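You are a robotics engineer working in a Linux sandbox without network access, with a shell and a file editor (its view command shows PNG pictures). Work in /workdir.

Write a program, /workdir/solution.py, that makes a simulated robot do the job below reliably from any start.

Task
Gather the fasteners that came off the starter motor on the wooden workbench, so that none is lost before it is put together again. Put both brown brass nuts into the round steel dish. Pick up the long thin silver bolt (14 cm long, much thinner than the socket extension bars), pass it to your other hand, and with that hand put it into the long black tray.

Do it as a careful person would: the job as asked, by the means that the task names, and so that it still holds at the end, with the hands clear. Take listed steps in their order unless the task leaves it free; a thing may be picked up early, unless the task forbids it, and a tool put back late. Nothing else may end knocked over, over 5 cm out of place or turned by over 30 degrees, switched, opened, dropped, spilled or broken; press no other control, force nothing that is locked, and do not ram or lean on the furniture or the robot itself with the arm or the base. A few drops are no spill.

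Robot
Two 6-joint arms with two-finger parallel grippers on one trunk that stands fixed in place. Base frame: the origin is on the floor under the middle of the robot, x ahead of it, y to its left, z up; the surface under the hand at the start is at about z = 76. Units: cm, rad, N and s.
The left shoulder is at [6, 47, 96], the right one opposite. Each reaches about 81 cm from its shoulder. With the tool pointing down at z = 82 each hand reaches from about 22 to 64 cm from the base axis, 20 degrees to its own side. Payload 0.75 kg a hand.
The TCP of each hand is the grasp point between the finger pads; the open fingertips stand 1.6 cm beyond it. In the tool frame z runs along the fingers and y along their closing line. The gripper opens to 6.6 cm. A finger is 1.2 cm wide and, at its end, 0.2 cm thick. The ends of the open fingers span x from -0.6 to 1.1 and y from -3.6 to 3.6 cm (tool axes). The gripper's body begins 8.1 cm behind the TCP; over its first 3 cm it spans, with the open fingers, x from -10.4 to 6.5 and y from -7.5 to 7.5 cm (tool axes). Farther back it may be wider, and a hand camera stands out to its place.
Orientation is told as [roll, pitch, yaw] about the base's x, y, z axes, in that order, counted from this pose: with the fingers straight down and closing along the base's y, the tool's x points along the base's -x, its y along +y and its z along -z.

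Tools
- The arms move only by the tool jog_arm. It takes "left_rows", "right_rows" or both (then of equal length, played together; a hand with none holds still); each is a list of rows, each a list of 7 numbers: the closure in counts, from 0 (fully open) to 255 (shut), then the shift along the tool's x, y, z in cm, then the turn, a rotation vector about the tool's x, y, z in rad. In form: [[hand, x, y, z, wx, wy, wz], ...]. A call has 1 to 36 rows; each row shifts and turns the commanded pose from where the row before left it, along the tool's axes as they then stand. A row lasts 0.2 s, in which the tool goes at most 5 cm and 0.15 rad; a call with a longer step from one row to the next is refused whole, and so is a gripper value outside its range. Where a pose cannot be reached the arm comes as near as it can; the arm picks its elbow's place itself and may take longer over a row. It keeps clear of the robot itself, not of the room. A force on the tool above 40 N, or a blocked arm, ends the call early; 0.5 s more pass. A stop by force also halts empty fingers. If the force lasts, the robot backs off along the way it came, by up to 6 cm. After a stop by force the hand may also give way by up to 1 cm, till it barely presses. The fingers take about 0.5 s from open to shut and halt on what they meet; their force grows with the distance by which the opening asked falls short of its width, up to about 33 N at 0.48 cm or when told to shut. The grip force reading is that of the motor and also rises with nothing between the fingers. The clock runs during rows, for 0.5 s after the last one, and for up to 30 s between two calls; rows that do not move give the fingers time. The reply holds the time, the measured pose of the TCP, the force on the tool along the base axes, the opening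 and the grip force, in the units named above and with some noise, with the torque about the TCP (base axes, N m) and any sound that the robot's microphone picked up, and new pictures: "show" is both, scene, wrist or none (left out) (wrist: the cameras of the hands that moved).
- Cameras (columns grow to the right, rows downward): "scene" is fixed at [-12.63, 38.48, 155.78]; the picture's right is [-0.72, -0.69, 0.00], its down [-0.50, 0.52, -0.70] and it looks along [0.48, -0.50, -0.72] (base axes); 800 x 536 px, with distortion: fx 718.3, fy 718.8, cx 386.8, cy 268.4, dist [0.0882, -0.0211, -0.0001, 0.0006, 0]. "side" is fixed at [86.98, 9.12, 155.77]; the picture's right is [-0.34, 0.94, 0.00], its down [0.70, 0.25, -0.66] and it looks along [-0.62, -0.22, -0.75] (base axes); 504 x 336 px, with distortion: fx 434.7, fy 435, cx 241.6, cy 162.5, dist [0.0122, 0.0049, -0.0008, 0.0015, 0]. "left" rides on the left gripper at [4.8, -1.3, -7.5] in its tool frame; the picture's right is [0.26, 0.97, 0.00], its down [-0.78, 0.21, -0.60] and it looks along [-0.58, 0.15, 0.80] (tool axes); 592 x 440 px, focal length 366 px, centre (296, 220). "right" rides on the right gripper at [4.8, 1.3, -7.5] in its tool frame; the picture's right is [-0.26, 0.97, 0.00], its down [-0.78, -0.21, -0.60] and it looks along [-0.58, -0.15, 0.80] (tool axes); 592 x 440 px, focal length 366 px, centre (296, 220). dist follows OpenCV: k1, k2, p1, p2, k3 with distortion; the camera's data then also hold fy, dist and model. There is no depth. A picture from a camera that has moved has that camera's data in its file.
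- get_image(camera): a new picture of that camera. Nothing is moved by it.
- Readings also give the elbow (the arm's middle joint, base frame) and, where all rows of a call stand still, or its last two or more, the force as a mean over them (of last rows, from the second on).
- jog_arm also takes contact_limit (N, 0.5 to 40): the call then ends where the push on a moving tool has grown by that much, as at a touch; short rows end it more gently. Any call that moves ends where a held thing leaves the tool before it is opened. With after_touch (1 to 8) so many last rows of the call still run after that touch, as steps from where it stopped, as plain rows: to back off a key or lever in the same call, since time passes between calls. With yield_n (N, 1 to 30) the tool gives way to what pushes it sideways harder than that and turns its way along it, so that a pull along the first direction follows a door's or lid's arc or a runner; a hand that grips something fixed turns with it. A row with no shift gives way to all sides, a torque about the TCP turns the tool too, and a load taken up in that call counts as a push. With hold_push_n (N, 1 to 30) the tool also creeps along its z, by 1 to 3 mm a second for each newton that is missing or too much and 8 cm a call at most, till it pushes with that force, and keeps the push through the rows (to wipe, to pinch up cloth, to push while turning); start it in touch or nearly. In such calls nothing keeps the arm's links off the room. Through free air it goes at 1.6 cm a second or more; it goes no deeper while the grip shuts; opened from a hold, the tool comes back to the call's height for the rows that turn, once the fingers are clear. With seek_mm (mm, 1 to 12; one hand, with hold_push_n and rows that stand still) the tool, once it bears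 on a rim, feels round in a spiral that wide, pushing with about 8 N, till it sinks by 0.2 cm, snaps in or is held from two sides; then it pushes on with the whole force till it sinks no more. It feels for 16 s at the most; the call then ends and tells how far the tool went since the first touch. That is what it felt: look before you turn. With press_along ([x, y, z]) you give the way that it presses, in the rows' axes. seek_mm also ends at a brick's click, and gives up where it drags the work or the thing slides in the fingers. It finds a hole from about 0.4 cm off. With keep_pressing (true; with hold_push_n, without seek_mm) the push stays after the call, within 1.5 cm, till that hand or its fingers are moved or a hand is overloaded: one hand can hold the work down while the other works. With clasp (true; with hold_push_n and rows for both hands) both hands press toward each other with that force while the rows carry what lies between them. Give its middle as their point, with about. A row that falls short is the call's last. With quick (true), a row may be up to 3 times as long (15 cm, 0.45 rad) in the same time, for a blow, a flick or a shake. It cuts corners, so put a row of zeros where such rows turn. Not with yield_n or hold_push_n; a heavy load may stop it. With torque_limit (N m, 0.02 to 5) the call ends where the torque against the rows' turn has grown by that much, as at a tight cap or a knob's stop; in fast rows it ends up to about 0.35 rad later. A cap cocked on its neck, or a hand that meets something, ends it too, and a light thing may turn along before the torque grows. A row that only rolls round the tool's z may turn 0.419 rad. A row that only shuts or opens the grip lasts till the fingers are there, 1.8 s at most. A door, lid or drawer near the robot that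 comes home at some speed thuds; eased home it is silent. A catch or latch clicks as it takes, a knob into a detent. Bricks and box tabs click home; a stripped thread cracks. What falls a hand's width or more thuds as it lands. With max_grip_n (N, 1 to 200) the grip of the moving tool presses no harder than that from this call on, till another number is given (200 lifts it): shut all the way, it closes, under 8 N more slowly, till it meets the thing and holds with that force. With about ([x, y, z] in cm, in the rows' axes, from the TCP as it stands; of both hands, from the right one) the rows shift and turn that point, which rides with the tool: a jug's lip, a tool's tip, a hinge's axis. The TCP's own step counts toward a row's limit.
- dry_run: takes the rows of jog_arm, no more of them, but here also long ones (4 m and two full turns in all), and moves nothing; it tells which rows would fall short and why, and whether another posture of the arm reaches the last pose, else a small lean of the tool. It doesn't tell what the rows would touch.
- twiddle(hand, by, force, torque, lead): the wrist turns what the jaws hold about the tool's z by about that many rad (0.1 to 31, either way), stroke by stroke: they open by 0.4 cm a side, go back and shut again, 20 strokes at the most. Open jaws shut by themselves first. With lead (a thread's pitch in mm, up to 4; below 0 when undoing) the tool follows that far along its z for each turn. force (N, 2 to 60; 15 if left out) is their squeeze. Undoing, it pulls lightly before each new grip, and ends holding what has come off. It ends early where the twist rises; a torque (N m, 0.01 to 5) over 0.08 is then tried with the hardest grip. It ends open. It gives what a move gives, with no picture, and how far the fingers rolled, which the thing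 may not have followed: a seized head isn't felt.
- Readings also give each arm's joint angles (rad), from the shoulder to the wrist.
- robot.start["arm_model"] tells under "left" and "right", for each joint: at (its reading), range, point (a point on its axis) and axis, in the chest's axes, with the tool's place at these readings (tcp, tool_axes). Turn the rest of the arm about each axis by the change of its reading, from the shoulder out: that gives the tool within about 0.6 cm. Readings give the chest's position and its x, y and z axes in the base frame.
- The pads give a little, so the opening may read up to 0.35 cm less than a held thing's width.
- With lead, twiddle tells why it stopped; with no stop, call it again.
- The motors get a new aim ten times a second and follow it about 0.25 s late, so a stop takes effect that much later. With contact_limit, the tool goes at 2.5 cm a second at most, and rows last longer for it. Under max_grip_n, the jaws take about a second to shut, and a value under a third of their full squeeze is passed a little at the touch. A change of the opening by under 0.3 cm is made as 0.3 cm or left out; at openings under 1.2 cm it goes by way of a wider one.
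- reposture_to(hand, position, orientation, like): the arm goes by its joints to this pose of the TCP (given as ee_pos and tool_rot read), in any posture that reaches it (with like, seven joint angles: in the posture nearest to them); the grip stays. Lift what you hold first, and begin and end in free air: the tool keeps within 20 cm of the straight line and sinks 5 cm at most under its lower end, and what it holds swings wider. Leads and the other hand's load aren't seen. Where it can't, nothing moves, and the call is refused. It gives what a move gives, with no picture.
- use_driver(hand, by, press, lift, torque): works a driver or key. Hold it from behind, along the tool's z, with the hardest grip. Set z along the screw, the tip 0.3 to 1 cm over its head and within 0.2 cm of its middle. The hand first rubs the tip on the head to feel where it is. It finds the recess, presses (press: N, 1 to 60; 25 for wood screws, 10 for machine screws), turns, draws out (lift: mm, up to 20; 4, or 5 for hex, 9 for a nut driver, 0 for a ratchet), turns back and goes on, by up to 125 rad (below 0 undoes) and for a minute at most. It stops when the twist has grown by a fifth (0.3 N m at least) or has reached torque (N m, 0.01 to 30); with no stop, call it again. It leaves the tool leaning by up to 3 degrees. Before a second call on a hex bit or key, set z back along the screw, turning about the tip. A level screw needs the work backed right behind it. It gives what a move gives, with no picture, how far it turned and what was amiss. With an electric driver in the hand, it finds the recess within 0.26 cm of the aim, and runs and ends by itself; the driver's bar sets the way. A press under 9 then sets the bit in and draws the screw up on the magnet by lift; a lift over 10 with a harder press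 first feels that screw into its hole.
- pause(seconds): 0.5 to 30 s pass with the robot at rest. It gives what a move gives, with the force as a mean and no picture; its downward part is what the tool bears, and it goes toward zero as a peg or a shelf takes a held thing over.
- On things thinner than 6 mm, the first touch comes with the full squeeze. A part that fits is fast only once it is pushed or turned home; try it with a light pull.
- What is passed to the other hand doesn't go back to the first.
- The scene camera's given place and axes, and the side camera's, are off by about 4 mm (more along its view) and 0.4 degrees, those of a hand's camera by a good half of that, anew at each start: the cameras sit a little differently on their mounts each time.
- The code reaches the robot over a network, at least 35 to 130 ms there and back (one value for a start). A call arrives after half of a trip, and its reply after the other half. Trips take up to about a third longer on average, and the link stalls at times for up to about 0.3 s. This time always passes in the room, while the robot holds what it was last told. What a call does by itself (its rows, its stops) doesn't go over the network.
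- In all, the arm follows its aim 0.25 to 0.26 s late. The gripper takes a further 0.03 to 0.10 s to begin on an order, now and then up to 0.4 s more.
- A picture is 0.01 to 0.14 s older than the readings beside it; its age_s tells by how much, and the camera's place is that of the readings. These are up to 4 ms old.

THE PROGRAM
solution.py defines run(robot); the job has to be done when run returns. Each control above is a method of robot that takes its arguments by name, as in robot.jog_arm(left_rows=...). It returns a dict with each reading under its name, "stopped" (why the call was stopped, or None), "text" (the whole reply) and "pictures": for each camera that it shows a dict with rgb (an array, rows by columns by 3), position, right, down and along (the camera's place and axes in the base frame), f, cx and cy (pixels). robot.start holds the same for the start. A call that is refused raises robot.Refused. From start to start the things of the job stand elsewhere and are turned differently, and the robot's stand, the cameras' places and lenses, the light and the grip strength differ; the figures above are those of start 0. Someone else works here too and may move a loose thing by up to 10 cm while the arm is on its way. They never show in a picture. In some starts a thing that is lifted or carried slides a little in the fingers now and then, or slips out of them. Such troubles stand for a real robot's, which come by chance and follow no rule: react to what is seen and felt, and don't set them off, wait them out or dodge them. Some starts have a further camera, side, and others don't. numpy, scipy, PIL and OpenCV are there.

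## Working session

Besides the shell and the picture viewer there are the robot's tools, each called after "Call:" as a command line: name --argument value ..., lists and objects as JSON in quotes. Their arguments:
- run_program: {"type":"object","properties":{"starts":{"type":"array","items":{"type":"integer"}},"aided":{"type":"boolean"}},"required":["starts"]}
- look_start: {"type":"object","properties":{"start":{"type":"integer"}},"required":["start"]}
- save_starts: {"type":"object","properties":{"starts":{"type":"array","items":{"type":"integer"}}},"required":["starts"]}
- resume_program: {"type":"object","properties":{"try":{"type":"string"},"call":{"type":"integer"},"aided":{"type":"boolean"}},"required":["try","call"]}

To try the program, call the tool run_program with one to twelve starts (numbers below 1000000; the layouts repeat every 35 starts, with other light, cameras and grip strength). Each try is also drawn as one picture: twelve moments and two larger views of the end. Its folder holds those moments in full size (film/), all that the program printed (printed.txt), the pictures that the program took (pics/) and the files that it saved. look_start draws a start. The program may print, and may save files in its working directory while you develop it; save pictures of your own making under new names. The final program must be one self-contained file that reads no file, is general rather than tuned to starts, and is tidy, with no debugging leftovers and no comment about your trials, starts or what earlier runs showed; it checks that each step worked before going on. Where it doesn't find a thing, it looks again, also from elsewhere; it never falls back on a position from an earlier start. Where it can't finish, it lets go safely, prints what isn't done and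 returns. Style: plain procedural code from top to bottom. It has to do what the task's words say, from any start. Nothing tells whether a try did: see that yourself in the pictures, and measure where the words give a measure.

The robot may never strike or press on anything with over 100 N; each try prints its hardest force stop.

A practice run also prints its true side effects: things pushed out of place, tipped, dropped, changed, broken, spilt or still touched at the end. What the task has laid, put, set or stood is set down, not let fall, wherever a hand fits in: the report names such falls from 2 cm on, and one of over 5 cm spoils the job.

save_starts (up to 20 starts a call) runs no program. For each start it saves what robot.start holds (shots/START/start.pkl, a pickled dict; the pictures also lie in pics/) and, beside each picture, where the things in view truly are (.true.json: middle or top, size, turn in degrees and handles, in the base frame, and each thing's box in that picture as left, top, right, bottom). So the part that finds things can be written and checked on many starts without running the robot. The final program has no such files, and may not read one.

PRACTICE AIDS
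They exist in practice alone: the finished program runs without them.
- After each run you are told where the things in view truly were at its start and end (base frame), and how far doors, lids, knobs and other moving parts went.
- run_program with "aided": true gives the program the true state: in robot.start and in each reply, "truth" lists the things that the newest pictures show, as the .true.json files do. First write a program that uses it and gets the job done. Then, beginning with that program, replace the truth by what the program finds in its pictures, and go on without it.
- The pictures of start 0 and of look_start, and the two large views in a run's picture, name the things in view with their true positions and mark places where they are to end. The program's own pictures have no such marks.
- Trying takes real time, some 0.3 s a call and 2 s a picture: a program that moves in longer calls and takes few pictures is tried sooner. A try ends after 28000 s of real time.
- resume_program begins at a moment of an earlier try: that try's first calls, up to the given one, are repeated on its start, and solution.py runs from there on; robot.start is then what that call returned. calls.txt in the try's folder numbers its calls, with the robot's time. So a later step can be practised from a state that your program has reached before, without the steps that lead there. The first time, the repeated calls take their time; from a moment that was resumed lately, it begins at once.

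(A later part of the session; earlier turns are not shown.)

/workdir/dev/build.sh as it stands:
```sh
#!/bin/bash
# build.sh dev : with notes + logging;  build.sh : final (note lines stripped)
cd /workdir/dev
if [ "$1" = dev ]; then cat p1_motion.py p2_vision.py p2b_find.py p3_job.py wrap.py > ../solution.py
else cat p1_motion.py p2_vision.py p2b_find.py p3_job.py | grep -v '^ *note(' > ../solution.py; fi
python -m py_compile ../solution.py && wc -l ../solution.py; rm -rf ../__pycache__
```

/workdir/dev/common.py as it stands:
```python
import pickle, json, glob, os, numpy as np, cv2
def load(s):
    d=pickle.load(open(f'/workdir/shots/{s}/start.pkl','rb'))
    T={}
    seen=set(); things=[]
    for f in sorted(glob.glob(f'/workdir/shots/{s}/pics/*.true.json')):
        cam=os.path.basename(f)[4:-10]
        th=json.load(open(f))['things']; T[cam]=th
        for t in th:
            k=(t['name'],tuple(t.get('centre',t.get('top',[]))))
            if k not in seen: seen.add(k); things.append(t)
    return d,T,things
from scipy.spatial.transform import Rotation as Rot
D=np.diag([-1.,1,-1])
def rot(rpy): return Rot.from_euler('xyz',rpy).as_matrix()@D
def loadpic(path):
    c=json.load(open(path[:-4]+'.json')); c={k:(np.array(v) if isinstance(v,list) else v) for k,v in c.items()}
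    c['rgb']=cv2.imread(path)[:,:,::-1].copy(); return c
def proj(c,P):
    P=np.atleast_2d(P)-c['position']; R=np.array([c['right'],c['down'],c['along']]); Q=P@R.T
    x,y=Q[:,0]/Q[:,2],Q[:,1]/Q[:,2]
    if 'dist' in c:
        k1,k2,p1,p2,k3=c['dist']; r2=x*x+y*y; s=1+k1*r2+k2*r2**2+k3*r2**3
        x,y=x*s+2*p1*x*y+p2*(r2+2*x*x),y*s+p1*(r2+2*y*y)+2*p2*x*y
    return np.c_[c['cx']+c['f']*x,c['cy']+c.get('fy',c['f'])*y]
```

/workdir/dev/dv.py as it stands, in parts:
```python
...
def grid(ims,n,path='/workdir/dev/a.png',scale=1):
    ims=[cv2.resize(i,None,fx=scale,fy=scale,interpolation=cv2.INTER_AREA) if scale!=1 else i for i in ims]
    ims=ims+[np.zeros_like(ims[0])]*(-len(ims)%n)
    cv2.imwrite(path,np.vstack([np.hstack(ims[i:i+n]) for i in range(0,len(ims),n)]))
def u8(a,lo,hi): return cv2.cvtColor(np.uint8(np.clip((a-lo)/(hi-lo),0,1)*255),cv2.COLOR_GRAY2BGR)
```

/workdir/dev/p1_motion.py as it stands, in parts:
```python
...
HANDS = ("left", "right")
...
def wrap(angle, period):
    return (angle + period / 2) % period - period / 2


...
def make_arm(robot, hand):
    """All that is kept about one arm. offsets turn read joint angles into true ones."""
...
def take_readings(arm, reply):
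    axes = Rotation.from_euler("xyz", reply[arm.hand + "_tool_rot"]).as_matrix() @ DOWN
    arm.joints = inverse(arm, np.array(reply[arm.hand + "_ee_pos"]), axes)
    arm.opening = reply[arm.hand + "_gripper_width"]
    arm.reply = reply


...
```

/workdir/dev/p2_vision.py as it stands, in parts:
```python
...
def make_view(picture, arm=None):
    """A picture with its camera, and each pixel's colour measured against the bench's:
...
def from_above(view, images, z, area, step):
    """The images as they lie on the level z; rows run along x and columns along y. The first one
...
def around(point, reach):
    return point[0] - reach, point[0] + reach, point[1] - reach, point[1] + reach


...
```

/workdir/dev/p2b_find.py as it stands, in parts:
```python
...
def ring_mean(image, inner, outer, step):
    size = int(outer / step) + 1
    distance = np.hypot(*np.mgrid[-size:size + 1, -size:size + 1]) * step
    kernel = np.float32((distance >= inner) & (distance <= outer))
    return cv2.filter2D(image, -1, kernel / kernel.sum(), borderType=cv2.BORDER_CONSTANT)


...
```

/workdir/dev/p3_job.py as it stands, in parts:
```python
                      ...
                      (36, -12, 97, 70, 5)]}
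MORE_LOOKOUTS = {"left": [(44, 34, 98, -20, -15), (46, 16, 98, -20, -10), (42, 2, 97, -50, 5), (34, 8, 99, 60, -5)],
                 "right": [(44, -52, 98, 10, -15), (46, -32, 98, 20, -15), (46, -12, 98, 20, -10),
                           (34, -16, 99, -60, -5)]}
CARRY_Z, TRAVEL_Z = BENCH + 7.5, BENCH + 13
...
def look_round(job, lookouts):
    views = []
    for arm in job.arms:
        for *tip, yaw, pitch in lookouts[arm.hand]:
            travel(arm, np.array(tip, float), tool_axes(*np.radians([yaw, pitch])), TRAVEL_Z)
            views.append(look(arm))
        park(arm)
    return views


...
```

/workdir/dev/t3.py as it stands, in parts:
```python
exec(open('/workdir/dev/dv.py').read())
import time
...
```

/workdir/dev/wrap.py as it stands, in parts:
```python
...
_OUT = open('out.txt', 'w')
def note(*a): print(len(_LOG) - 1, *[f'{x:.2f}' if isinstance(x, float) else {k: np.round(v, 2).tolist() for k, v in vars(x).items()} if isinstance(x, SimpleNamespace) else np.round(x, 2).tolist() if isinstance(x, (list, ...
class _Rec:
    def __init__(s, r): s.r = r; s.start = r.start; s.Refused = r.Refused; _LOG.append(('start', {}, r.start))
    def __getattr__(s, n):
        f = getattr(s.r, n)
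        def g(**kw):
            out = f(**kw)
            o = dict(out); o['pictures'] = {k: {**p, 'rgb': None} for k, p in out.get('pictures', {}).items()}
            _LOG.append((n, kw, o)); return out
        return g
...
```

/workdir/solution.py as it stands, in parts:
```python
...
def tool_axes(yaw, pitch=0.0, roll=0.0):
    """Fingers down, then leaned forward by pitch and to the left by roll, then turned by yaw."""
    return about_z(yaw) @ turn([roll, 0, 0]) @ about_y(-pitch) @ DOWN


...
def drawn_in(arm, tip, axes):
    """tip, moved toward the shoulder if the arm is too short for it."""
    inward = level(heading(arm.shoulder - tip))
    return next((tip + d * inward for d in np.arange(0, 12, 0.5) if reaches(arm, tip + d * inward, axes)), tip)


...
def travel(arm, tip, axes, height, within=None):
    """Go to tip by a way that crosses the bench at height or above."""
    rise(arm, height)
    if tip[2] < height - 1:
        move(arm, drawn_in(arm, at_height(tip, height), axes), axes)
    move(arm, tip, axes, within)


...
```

View /workdir/dev/a.png

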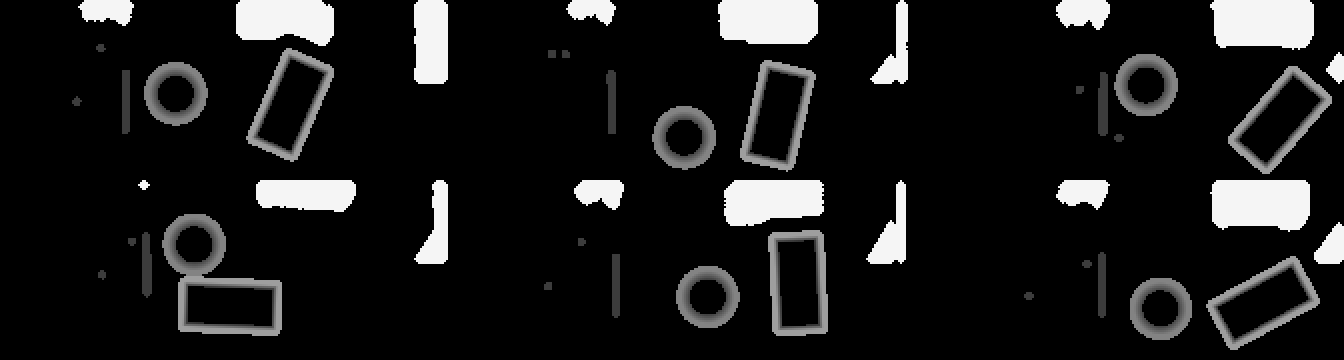

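```bash
cd /workdir && python - <<'EOF'
p='dev/p3_job.py'; s=open(p).read()
s=s.replace("""            travel(arm, np.array(tip, float), tool_axes(*np.radians([yaw, pitch])), TRAVEL_Z)
""","""            axes = tool_axes(*np.radians([yaw, pitch]))
            travel(arm, drawn_in(arm, np.array(tip, float), axes), axes, TRAVEL_Z)
""")
s=s.replace("(46, 16, 98, -20, -10), (42, 2, 97, -50, 5)","(44, 16, 96, -20, -5), (40, 3, 95, -50, 10)").replace("(46, -12, 98, 20, -10)","(44, -14, 96, 20, -5)")
open(p,'w').write(s)
EOF
dev/build.sh dev
```

```text
1095 ../solution.py
```

Call:
run_program --starts '[0]'

```text
start 0: the program ran to its end; ended at 152 s after 97 calls; force stops 0; side effects: none; picture: runs/008_start0/film.png
truly, at the start (base frame, cm): terminal nut middle [30.8, 10.4, 76.3], turned 6.0 degrees; steel parts dish middle [38.3, -1.6, 78.1], turned -174.0 degrees; terminal nut middle [45.2, 17.6, 76.3], turned -121.0 degrees; 5 mm through bolt middle [40.0, 9.0, 76.3], turned -90.0 degrees; black tray top [36.7, -27.5, 76.4], turned -126.0 degrees; parts tray middle [36.7, -27.5, 78.8], turned -126.0 degrees; pinion middle [58.2, 18.9, 81.4], turned to 0.0 degrees (shut 0.0, open 360.0); left case latch middle [55.8, -21.7, 76.5], turned to 0.0 degrees (shut -90.0, open 0.0); swivel adapter middle [62.0, -20.6, 78.0], turned -180.0 degrees; swivel block middle [62.0, -21.5, 78.0], turned to -0.0 degrees (shut -40.0, open 40.0); swivel adapter's drive middle [62.0, -22.5, 78.0], turned to 0.0 degrees (shut -40.0, open 40.0); starter motor middle [67.7, 12.6, 79.6], turned -117.0 degrees; tee bar head middle [64.5, -25.4, 77.9], slid to -0.0 (shut -4.9, open 4.9); sliding tee bar middle [64.8, -25.4, 78.0], turned 180.0 degrees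; drive adapter middle [69.7, -16.5, 76.9], turned -112.0 degrees; long extension bar middle [66.8, -26.8, 78.0], turned 0.0 degrees
truly, at the end (base frame, cm): terminal nut middle [35.8, -1.4, 77.7], turned 29.0 degrees; steel parts dish middle [38.3, -1.6, 78.1], turned -174.0 degrees; terminal nut middle [37.3, 1.2, 77.7], turned -150.0 degrees; 5 mm through bolt middle [40.0, 9.0, 76.3], turned -90.0 degrees; black tray top [36.7, -27.5, 76.4], turned -126.0 degrees; pinion middle [58.2, 18.9, 81.4], turned to 0.0 degrees (shut 0.0, open 360.0); starter motor middle [67.7, 12.6, 79.6], turned -117.0 degrees; black hex key middle [69.0, 0.7, 76.2], turned 2.0 degrees; small hex key middle [72.5, -0.6, 76.6], turned -134.0 degrees; parts tray middle [36.7, -27.5, 78.8], turned -126.0 degrees; left case latch middle [55.8, -21.7, 76.5], turned to 0.0 degrees (shut -90.0, open 0.0); swivel adapter middle [62.0, -20.6, 78.0], turned -180.0 degrees; right case latch middle [55.8, -41.0, 76.5], turned to 0.0 degrees (shut -90.0, open 0.0); drive adapter middle [69.7, -16.5, 76.9], turned -112.0 degrees; swivel adapter's drive middle [62.0, -22.5, 78.0], turned to 0.0 degrees (shut -40.0, open 40.0); 8 mm deep socket middle [76.0, 28.4, 76.6], turned 43.0 degrees
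truly, parts that move: pinion turns from 0 (shut) to 360 (open) degrees: 0 at the start, 0 to 0 on the way, 0 at the end; left case latch turns from -90 (shut) to 0 (open) degrees: 0 at the start, 0 to 0 on the way, 0 at the end; swivel block turns from -40 (shut) to 40 (open) degrees: -0 at the start, -0 to -0 on the way, -0 at the end; swivel adapter's drive turns from -40 (shut) to 40 (open) degrees: 0 at the start, 0 to 0 on the way, 0 at the end; tee bar head slides from -49 (shut) to 49 (open) mm: -0 at the start, -0 to -0 on the way, -0 at the end; right case latch turns from -90 (shut) to 0 (open) degrees: 0 at the start, 0 to 0 on the way, 0 at the end; ratchet reversing lever turns from -25 (shut) to 0 (open) degrees: -25 at the start, -25 to -25 on the way, -25 at the end
                                                                                                                   ~~~~~~~~^^^^^^
    return _wrapfunc(a, 'round', decimals=decimals, out=out)
    return _wrapit(obj, method, *args, **kwds)
    result = getattr(arr, method)(*args, **kwds)
numpy._core._exceptions._UFuncOutputCastingError: Cannot cast ufunc 'multiply' output from dtype('float64') to dtype('bool') with casting rule 'same_kind'
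```

```bash
cd /workdir && cat runs/008_start0/out.txt; python - <<'EOF'
p='dev/wrap.py'; s=open(p).read()
a=s.index('def note'); b=s.index('class _Rec')
s=s[:a]+'''def _fmt(x):
    if isinstance(x, (bool, np.bool_, str, int, Exception)) or x is None: return str(x)
    if isinstance(x, (float, np.floating)): return f'{x:.2f}'
    if isinstance(x, SimpleNamespace): return '{' + ' '.join(k + '=' + _fmt(v) for k, v in vars(x).items()) + '}'
    if isinstance(x, (list, tuple, np.ndarray)): return '[' + ' '.join(_fmt(v) for v in x) + ']'
    return str(x)
def note(*a): print(len(_LOG) - 1, *map(_fmt, a), file=_OUT, flush=True)
'''+s[b:]
open(p,'w').write(s)
EOF
dev/build.sh dev
```

```text
21 cal left [-1.39, -0.08, 0.17, 2.3, 0.76, 1.24]
21 cal right [0.38, -0.56, -0.3, 1.56, 0.07, 2.42]
22 survey dish [37.37, -1.27, 76.0] tray [36.2, -27.03, 76.0] 0.98 nuts [[44.49, 17.85, 76.3], [30.01, 10.75, 76.3]] in [] bolt [[32.4, 9.4, 76.3], [46.4, 9.22, 76.3]] False
22 put_nut left [30.01, 10.75, 76.3] 0.00 0.00
25 nut {'place': [30.01, 10.51, 76.3], 'yaw': 1.15, 'seen': 1.0, 'contrast': 0.8999999761581421} plan 0.20 [-54.22, 0.0]
35 touch 76.13 off [-0.26, -0.03, -0.3]
36 grip 1.22
39 confirm dish {'place': [37.17, -1.57, 76.0], 'yaw': 0.0, 'seen': 0.15, 'contrast': 0.91} [37.37, -1.27, 76.0]
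43 scan dish {'place': [37.5, -1.43, 76.0], 'yaw': 0.0, 'seen': 0.46, 'contrast': 0.94}
43 place 0.00 [34.5, -1.43, 77.4] [-30.0, 0.0]
59 put_nut left [44.49, 17.85, 76.3] 0.00 0.00
62 nut {'place': [44.41, 17.49, 76.3], 'yaw': -0.0, 'seen': 1.0, 'contrast': 0.9399999976158142} plan 0.11 [-0.05, 0.0]
71 touch 76.09 off [-0.07, -0.11, -0.29]
72 grip 1.22
75 confirm dish {'place': [37.1, -1.5, 76.0], 'yaw': 0.0, 'seen': 0.15, 'contrast': 0.91} [37.5, -1.43, 76.0]
79 scan dish {'place': [37.5, -1.4, 76.0], 'yaw': 0.0, 'seen': 0.45, 'contrast': 0.95}
79 place 0.00 [36.0, 1.2, 77.4] [-30.0, 0.0]
1101 ../solution.py
```

Call:
run_program --starts '[0]'

```text
start 0: the program ran to its end; ended at 485 s after 261 calls; force stops 0; side effects: none; picture: runs/009_start0/film.png
truly, at the start (base frame, cm): terminal nut middle [30.8, 10.4, 76.3], turned 6.0 degrees; steel parts dish middle [38.3, -1.6, 78.1], turned -174.0 degrees; terminal nut middle [45.2, 17.6, 76.3], turned -121.0 degrees; 5 mm through bolt middle [40.0, 9.0, 76.3], turned -90.0 degrees; black tray top [36.7, -27.5, 76.4], turned -126.0 degrees; parts tray middle [36.7, -27.5, 78.8], turned -126.0 degrees; pinion middle [58.2, 18.9, 81.4], turned to 0.0 degrees (shut 0.0, open 360.0); left case latch middle [55.8, -21.7, 76.5], turned to 0.0 degrees (shut -90.0, open 0.0); swivel adapter middle [62.0, -20.6, 78.0], turned -180.0 degrees; swivel block middle [62.0, -21.5, 78.0], turned to -0.0 degrees (shut -40.0, open 40.0); swivel adapter's drive middle [62.0, -22.5, 78.0], turned to 0.0 degrees (shut -40.0, open 40.0); starter motor middle [67.7, 12.6, 79.6], turned -117.0 degrees; tee bar head middle [64.5, -25.4, 77.9], slid to -0.0 (shut -4.9, open 4.9); sliding tee bar middle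 [64.8, -25.4, 78.0], turned 180.0 degrees; drive adapter middle [69.7, -16.5, 76.9], turned -112.0 degrees; long extension bar middle [66.8, -26.8, 78.0], turned 0.0 degrees
truly, at the end (base frame, cm): terminal nut middle [35.7, -1.5, 77.7], turned 30.0 degrees; steel parts dish middle [38.3, -1.6, 78.1], turned -174.0 degrees; terminal nut middle [36.9, 1.3, 77.7], turned -151.0 degrees; 5 mm through bolt middle [36.8, -28.0, 76.7], turned 143.0 degrees; black tray top [36.9, -27.4, 76.4], turned -126.0 degrees; parts tray middle [36.9, -27.4, 78.8], turned -126.0 degrees; right case latch middle [55.8, -41.0, 76.5], turned to 0.0 degrees (shut -90.0, open 0.0); left case latch middle [55.8, -21.7, 76.5], turned to 0.0 degrees (shut -90.0, open 0.0); pinion middle [58.2, 18.9, 81.4], turned to 0.0 degrees (shut 0.0, open 360.0); 12 mm deep socket middle [68.3, -39.7, 78.1], turned 0.0 degrees
truly, parts that move: pinion turns from 0 (shut) to 360 (open) degrees: 0 at the start, 0 to 0 on the way, 0 at the end; left case latch turns from -90 (shut) to 0 (open) degrees: 0 at the start, 0 to 0 on the way, 0 at the end; swivel block turns from -40 (shut) to 40 (open) degrees: -0 at the start, -0 to -0 on the way, -0 at the end; swivel adapter's drive turns from -40 (shut) to 40 (open) degrees: 0 at the start, 0 to 0 on the way, 0 at the end; tee bar head slides from -49 (shut) to 49 (open) mm: -0 at the start, -0 to -0 on the way, -0 at the end; right case latch turns from -90 (shut) to 0 (open) degrees: 0 at the start, 0 to 0 on the way, 0 at the end; ratchet reversing lever turns from -25 (shut) to 0 (open) degrees: -25 at the start, -25 to -25 on the way, -25 at the end
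Starting over: the bolt isn't in the left hand
Not done: only 0 of the 2 nuts seen in the dish.
Not done: the bolt wasn't seen in the tray.
```

```bash
cd /workdir; tail -n +14 runs/009_start0/out.txt; ls runs/009_start0/pics | grep png | tr '\n' ' '
```

```text
67 confirm dish {place=[37.67 -1.40 76.00] yaw=0.00 seen=0.23 contrast=0.80} [37.67 -1.40 76.00]
67 place 0.00 [36.17 1.20 77.40] [-30.00 0.00]
84 bolt [46.35 8.75 76.30 32.35 9.02 76.30] [True False] 5.40 plan 0.14 [43.35 8.81 76.00] [-1.12 0.00] 0.00
94 grip 0.00 76.31 [-0.04 0.06 0.34]
94 TROUBLE the bolt isn't in the left hand
126 survey dish [37.53 -1.43 76.00] tray [35.97 -26.93 76.00] 0.93 nuts [] in [] bolt [[26.90 9.30 76.30] [40.90 9.11 76.30]] False
149 survey dish [37.53 -1.43 76.00] tray [36.63 -27.33 76.00] 0.93 nuts [] in [] bolt [[26.75 9.07 76.30] [40.75 8.84 76.30]] False
152 bolt [27.15 9.05 76.30 41.15 8.90 76.30] [False True] 14.10 plan 0.24 [30.15 9.02 76.00] [-0.59 0.00] 0.00
162 grip 0.32 76.29 [0.03 -0.10 0.29]
167 held [34.39 13.48 85.20 44.00 13.57 85.20] [False True]
171 held [35.80 13.98 85.20 44.20 13.98 85.20] [False True]
171 pass [33.03 12.08 85.20] [37.80 12.90 86.18] [1.00 0.02 -0.02]
174 pass at [0.03 0.14 -1.11]
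176 grip 0.32
183 confirm tray {place=[36.63 -27.33 76.00] yaw=0.93 seen=0.00 contrast=0.00} [36.63 -27.33 76.00]
193 scan tray {place=[37.00 -27.50 76.00] yaw=0.94 seen=0.50 contrast=0.57}
234 survey dish [37.53 -1.43 76.00] tray [36.20 -26.87 76.00] 0.93 nuts [] in [] bolt None False
261 survey dish [37.53 -1.43 76.00] tray [36.80 -27.23 76.00] 0.93 nuts [] in [] bolt None False
000_left.png 000_right.png 000_scene.png 000_side.png 004_left.png 006_left.png 009_left.png 012_left.png 016_right.png 018_right.png 021_right.png 023_right.png 026_right.png 033_left.png 045_left.png 050_left.png 068_left.png 079_left.png 084_left.png 105_left.png 127_left.png 129_left.png 132_left.png 134_left.png 138_right.png 140_right.png 142_right.png 145_right.png 147_right.png 151_right.png 153_right.png 157_left.png 159_left.png 161_left.png 164_left.png 167_right.png 170_right.png 172_right.png 174_right.png 178_right.png 180_right.png 185_left.png 202_right.png 206_right.png 210_right.png 219_right.png 221_right.png 223_right.png 226_right.png 228_right.png 230_right.png 245_left.png 247_left.png 249_left.png 252_left.png 255_right.png 257_right.png 259_right.png 261_right.png 264_right.png 267_right.png 269_right.png 271_right.png 273_right.png 277_left.png 279_left.png 281_left.png 283_left.png 287_right.png 289_right.png 291_right.png 293_right.png 297_right.png 299_right.png 301_right.png 303_right.png 
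```

View /workdir/runs/009_start0/film.png

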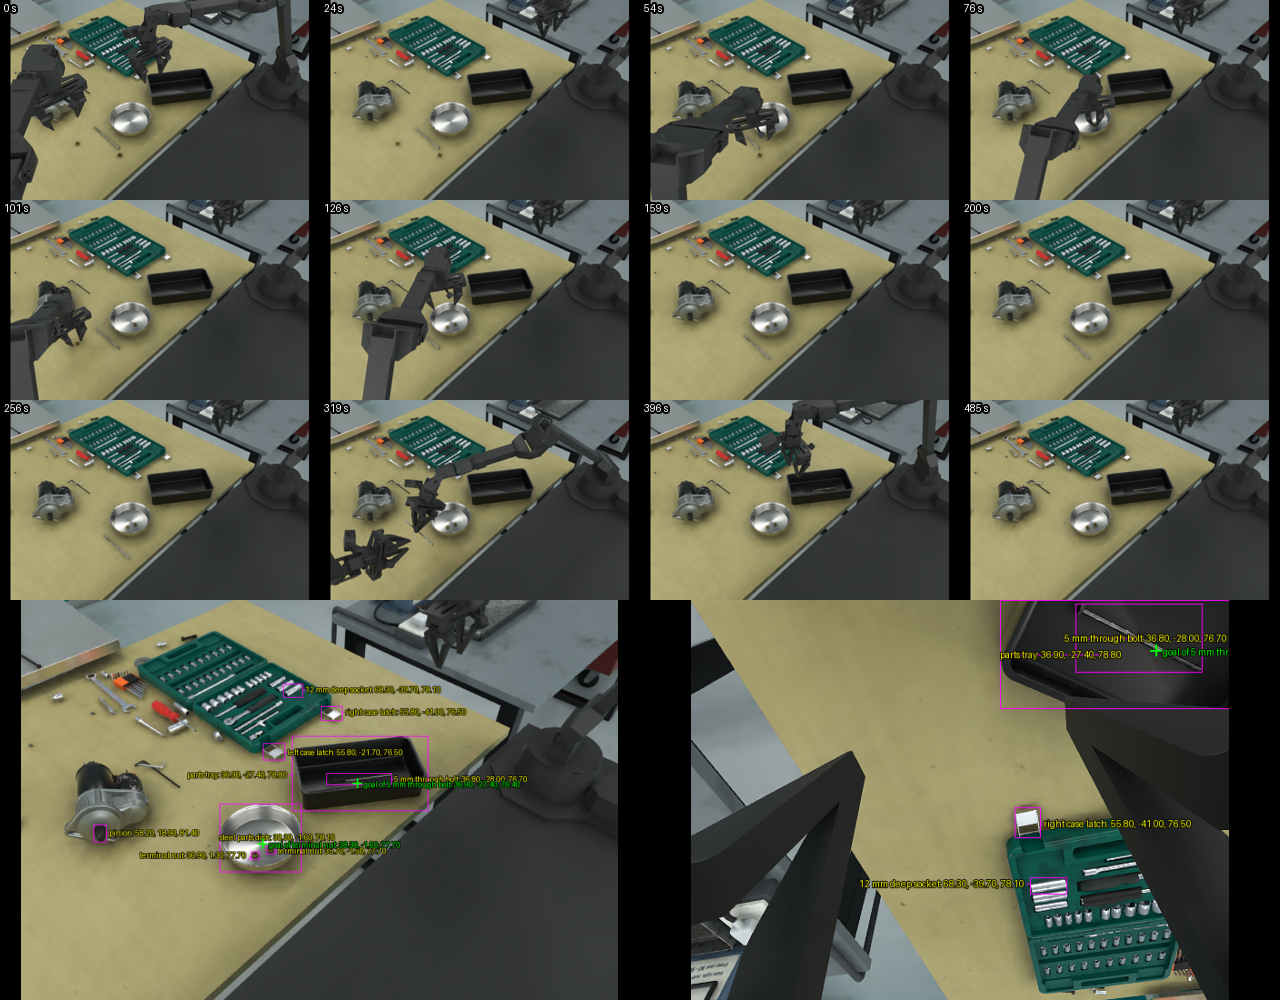

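```bash
cd /workdir && cat > dev/show.py <<'EOF'
import sys; exec(open('/workdir/dev/dv.py').read())
import glob
run=sys.argv[1]; ims=[]
for n in sys.argv[4:]:
    f=glob.glob(f'/workdir/runs/{run}/pics/{int(n):03d}_*.png')[0]; im=cv2.resize(cv2.imread(f),(592,440)); cv2.putText(im,n,(5,430),0,0.8,(0,0,255),2); ims.append(im)
grid(ims,int(sys.argv[2]),scale=float(sys.argv[3]))
EOF
python dev/show.py 009_start0 4 0.65 033 045 050 105 151 153 185 202 206 210 219 221 223 230 264 267 269 271 273 303; sed -n '100,120p' runs/009_start0/calls.txt | tr '\n' ';'
```

```text
100 155.2 s jog_arm;101 159.4 s jog_arm;102 161.7 s jog_arm;103 162.7 s jog_arm;104 165.0 s jog_arm;105 166.0 s jog_arm;106 168.1 s jog_arm;107 169.1 s jog_arm;108 174.3 s jog_arm;109 175.4 s jog_arm;110 179.2 s jog_arm;111 180.6 s jog_arm;112 181.6 s jog_arm;113 184.1 s jog_arm;114 185.1 s jog_arm;115 187.7 s jog_arm;116 188.8 s jog_arm;117 190.6 s jog_arm;118 191.6 s jog_arm;119 195.1 s jog_arm;120 196.1 s jog_arm;
```

View /workdir/dev/a.png

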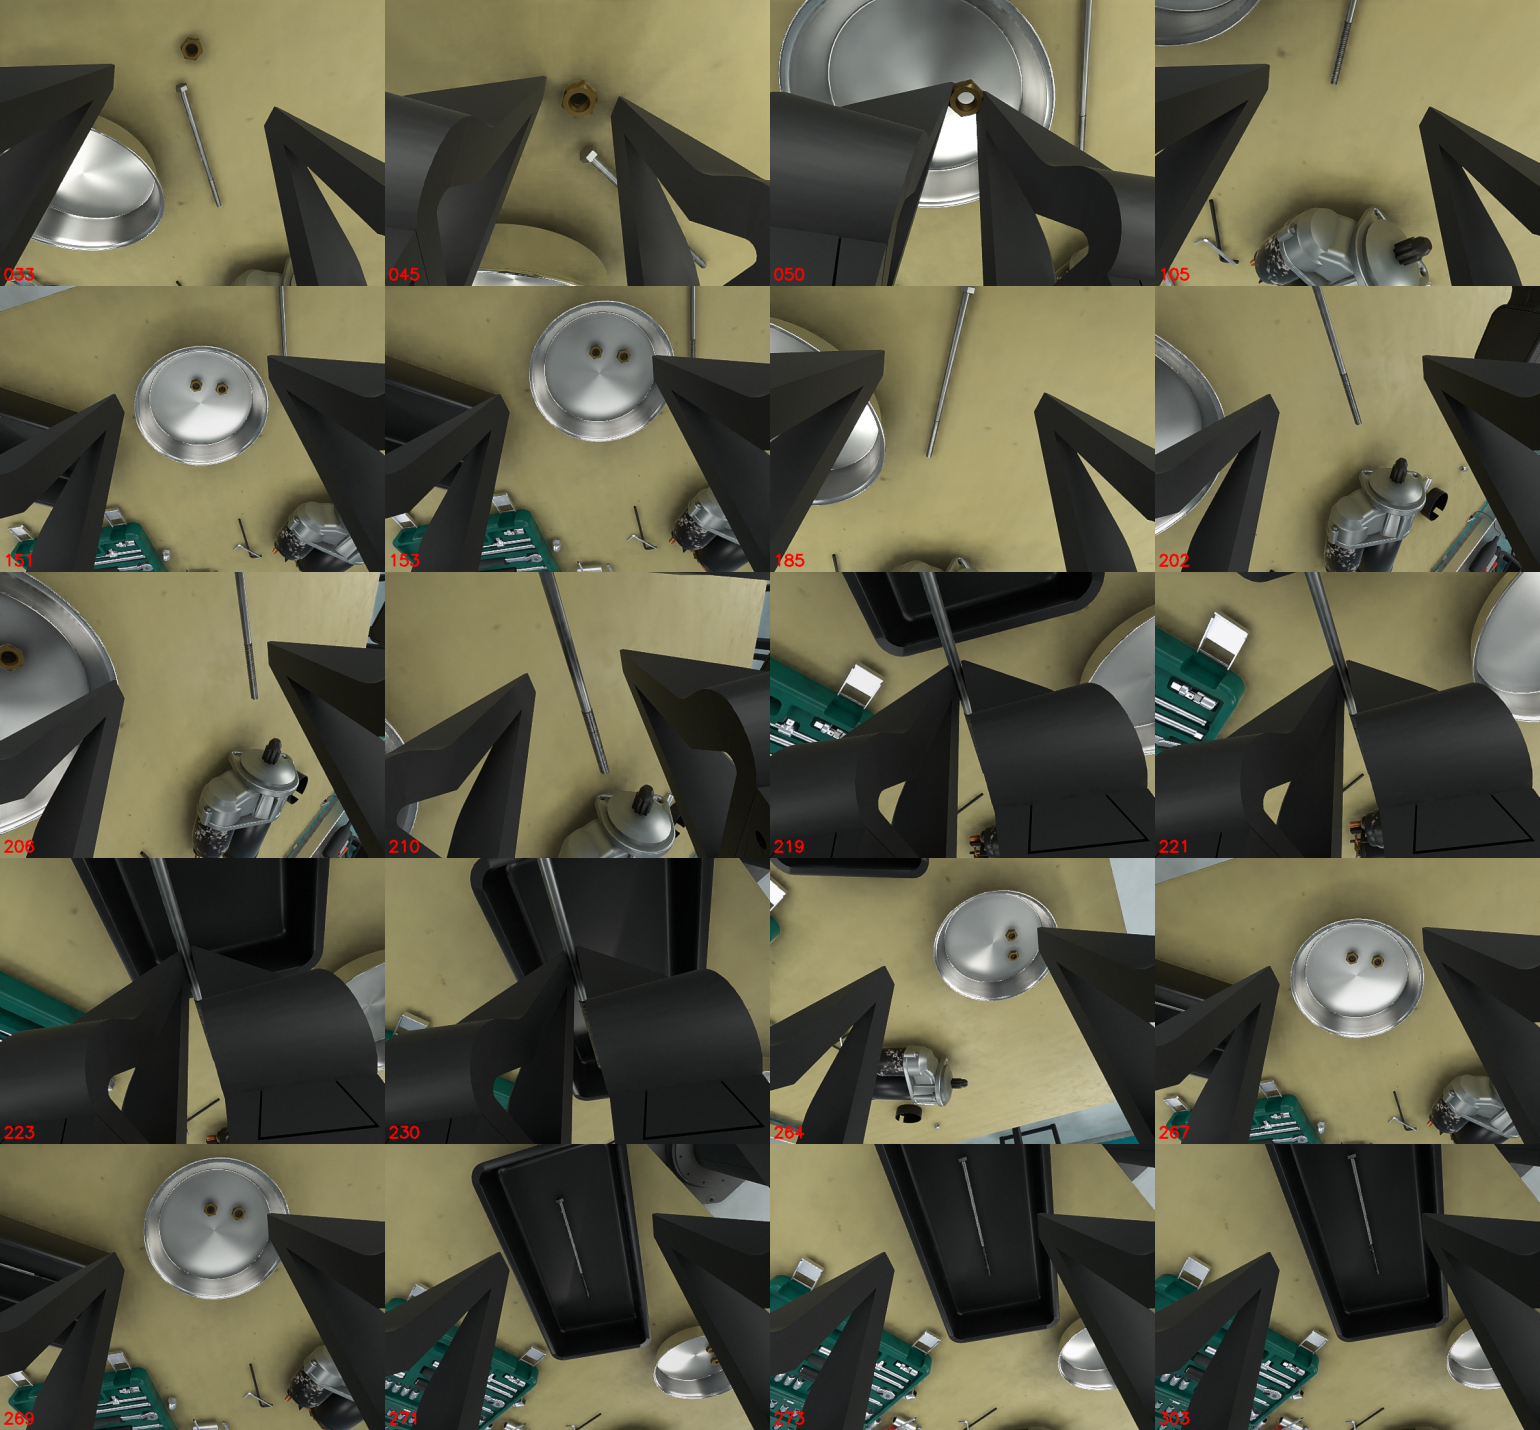

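```bash
cd /workdir && ls -l --time-style=full-iso runs/009_start0/pics/{004_left,105_left,303_right}.png | cut -c30-; cat >> dev/dv.py <<'EOF'
import glob
note=lambda *a:None
def loadtry(run):
    """views of a full try, keyed by picture number, with the try's calibration"""
    log,cal=pickle.load(open(f'/workdir/runs/{run}/log.pkl','rb'))
    rb=SimpleNamespace(start=log[0][2]); A={h:make_arm(rb,h) for h in HANDS}; V={}
    for h in cal: A[h].offsets,A[h].camera_place=cal[h]
    files=[f for f in sorted(glob.glob(f'/workdir/runs/{run}/pics/*.png'),key=lambda f:int(f.split('/')[-1].split('_')[0])) if '/000_' not in f]
    for i,(n,kw,r) in enumerate(log[1:],1):
        for h,p in r.get('pictures',{}).items():
            f=files.pop(0); p['rgb']=cv2.imread(f)[:,:,::-1].copy()
            if h in A: take_readings(A[h],r)
            v=make_view(p,A.get(h)); v.rgb=p['rgb']; v.call=i; V[int(f.split('/')[-1].split('_')[0])]=v
    return log,A,V
def vessel(D,x,y,yaw=0.): return SimpleNamespace(**D,place=np.array([x,y,76.]),yaw=yaw)
EOF
cat > dev/t4.py <<'EOF'
exec(open('/workdir/dev/dv.py').read())
log,A,V=loadtry('009_start0')
ims=[]
for n in (151,153):
    v=V[n]; valid,g,b,l=from_above(v,[v.grey,v.brown,v.light],77.7,around([37.5,-1.4],14),0.1)
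    ims+=[u8(g,-1,1.5),u8(b,-0.2,0.3),u8(l,-2,1)]
    m=[ring_mean(x,0,0.65,0.1) for x in (g,b,l)]; r=[ring_mean(x,1.1,1.6,0.1) for x in (g,b,l)]
    c=np.unravel_index(np.argmin(m[0][100:180,100:180]),(80,80)); c=(c[0]+100,c[1]+100); print([x[c] for x in m],[x[c] for x in r])
for n in (271,273):
    v=V[n]; valid,l=from_above(v,[v.light],76.7,around([36.6,-27.3],14),0.1)
    top=cv2.GaussianBlur(np.maximum(l,1-valid-9*valid),(0,0),0.7); ridge=cv2.morphologyEx(top,cv2.MORPH_TOPHAT,cv2.getStructuringElement(cv2.MORPH_ELLIPSE,(15,15)))
    ims+=[u8(l,-2.5,1),u8(ridge,0,1.2),u8(ridge>0.4,0,1)]
grid(ims,6)
EOF
python dev/t4.py
```

```text
14 1970-01-01 00:00:00.000000000 +0000 runs/009_start0/pics/004_left.png
14 1970-01-01 00:00:00.000000000 +0000 runs/009_start0/pics/105_left.png
11 1970-01-01 00:00:00.000000000 +0000 runs/009_start0/pics/303_right.png
[np.float32(-0.43887714), np.float32(0.104831174), np.float32(-0.76992416)] [np.float32(0.98506624), np.float32(-0.075089686), np.float32(0.22117521)]
[np.float32(-0.36721072), np.float32(0.083963476), np.float32(-0.8833295)] [np.float32(0.99964744), np.float32(-0.08768304), np.float32(0.03254434)]
```

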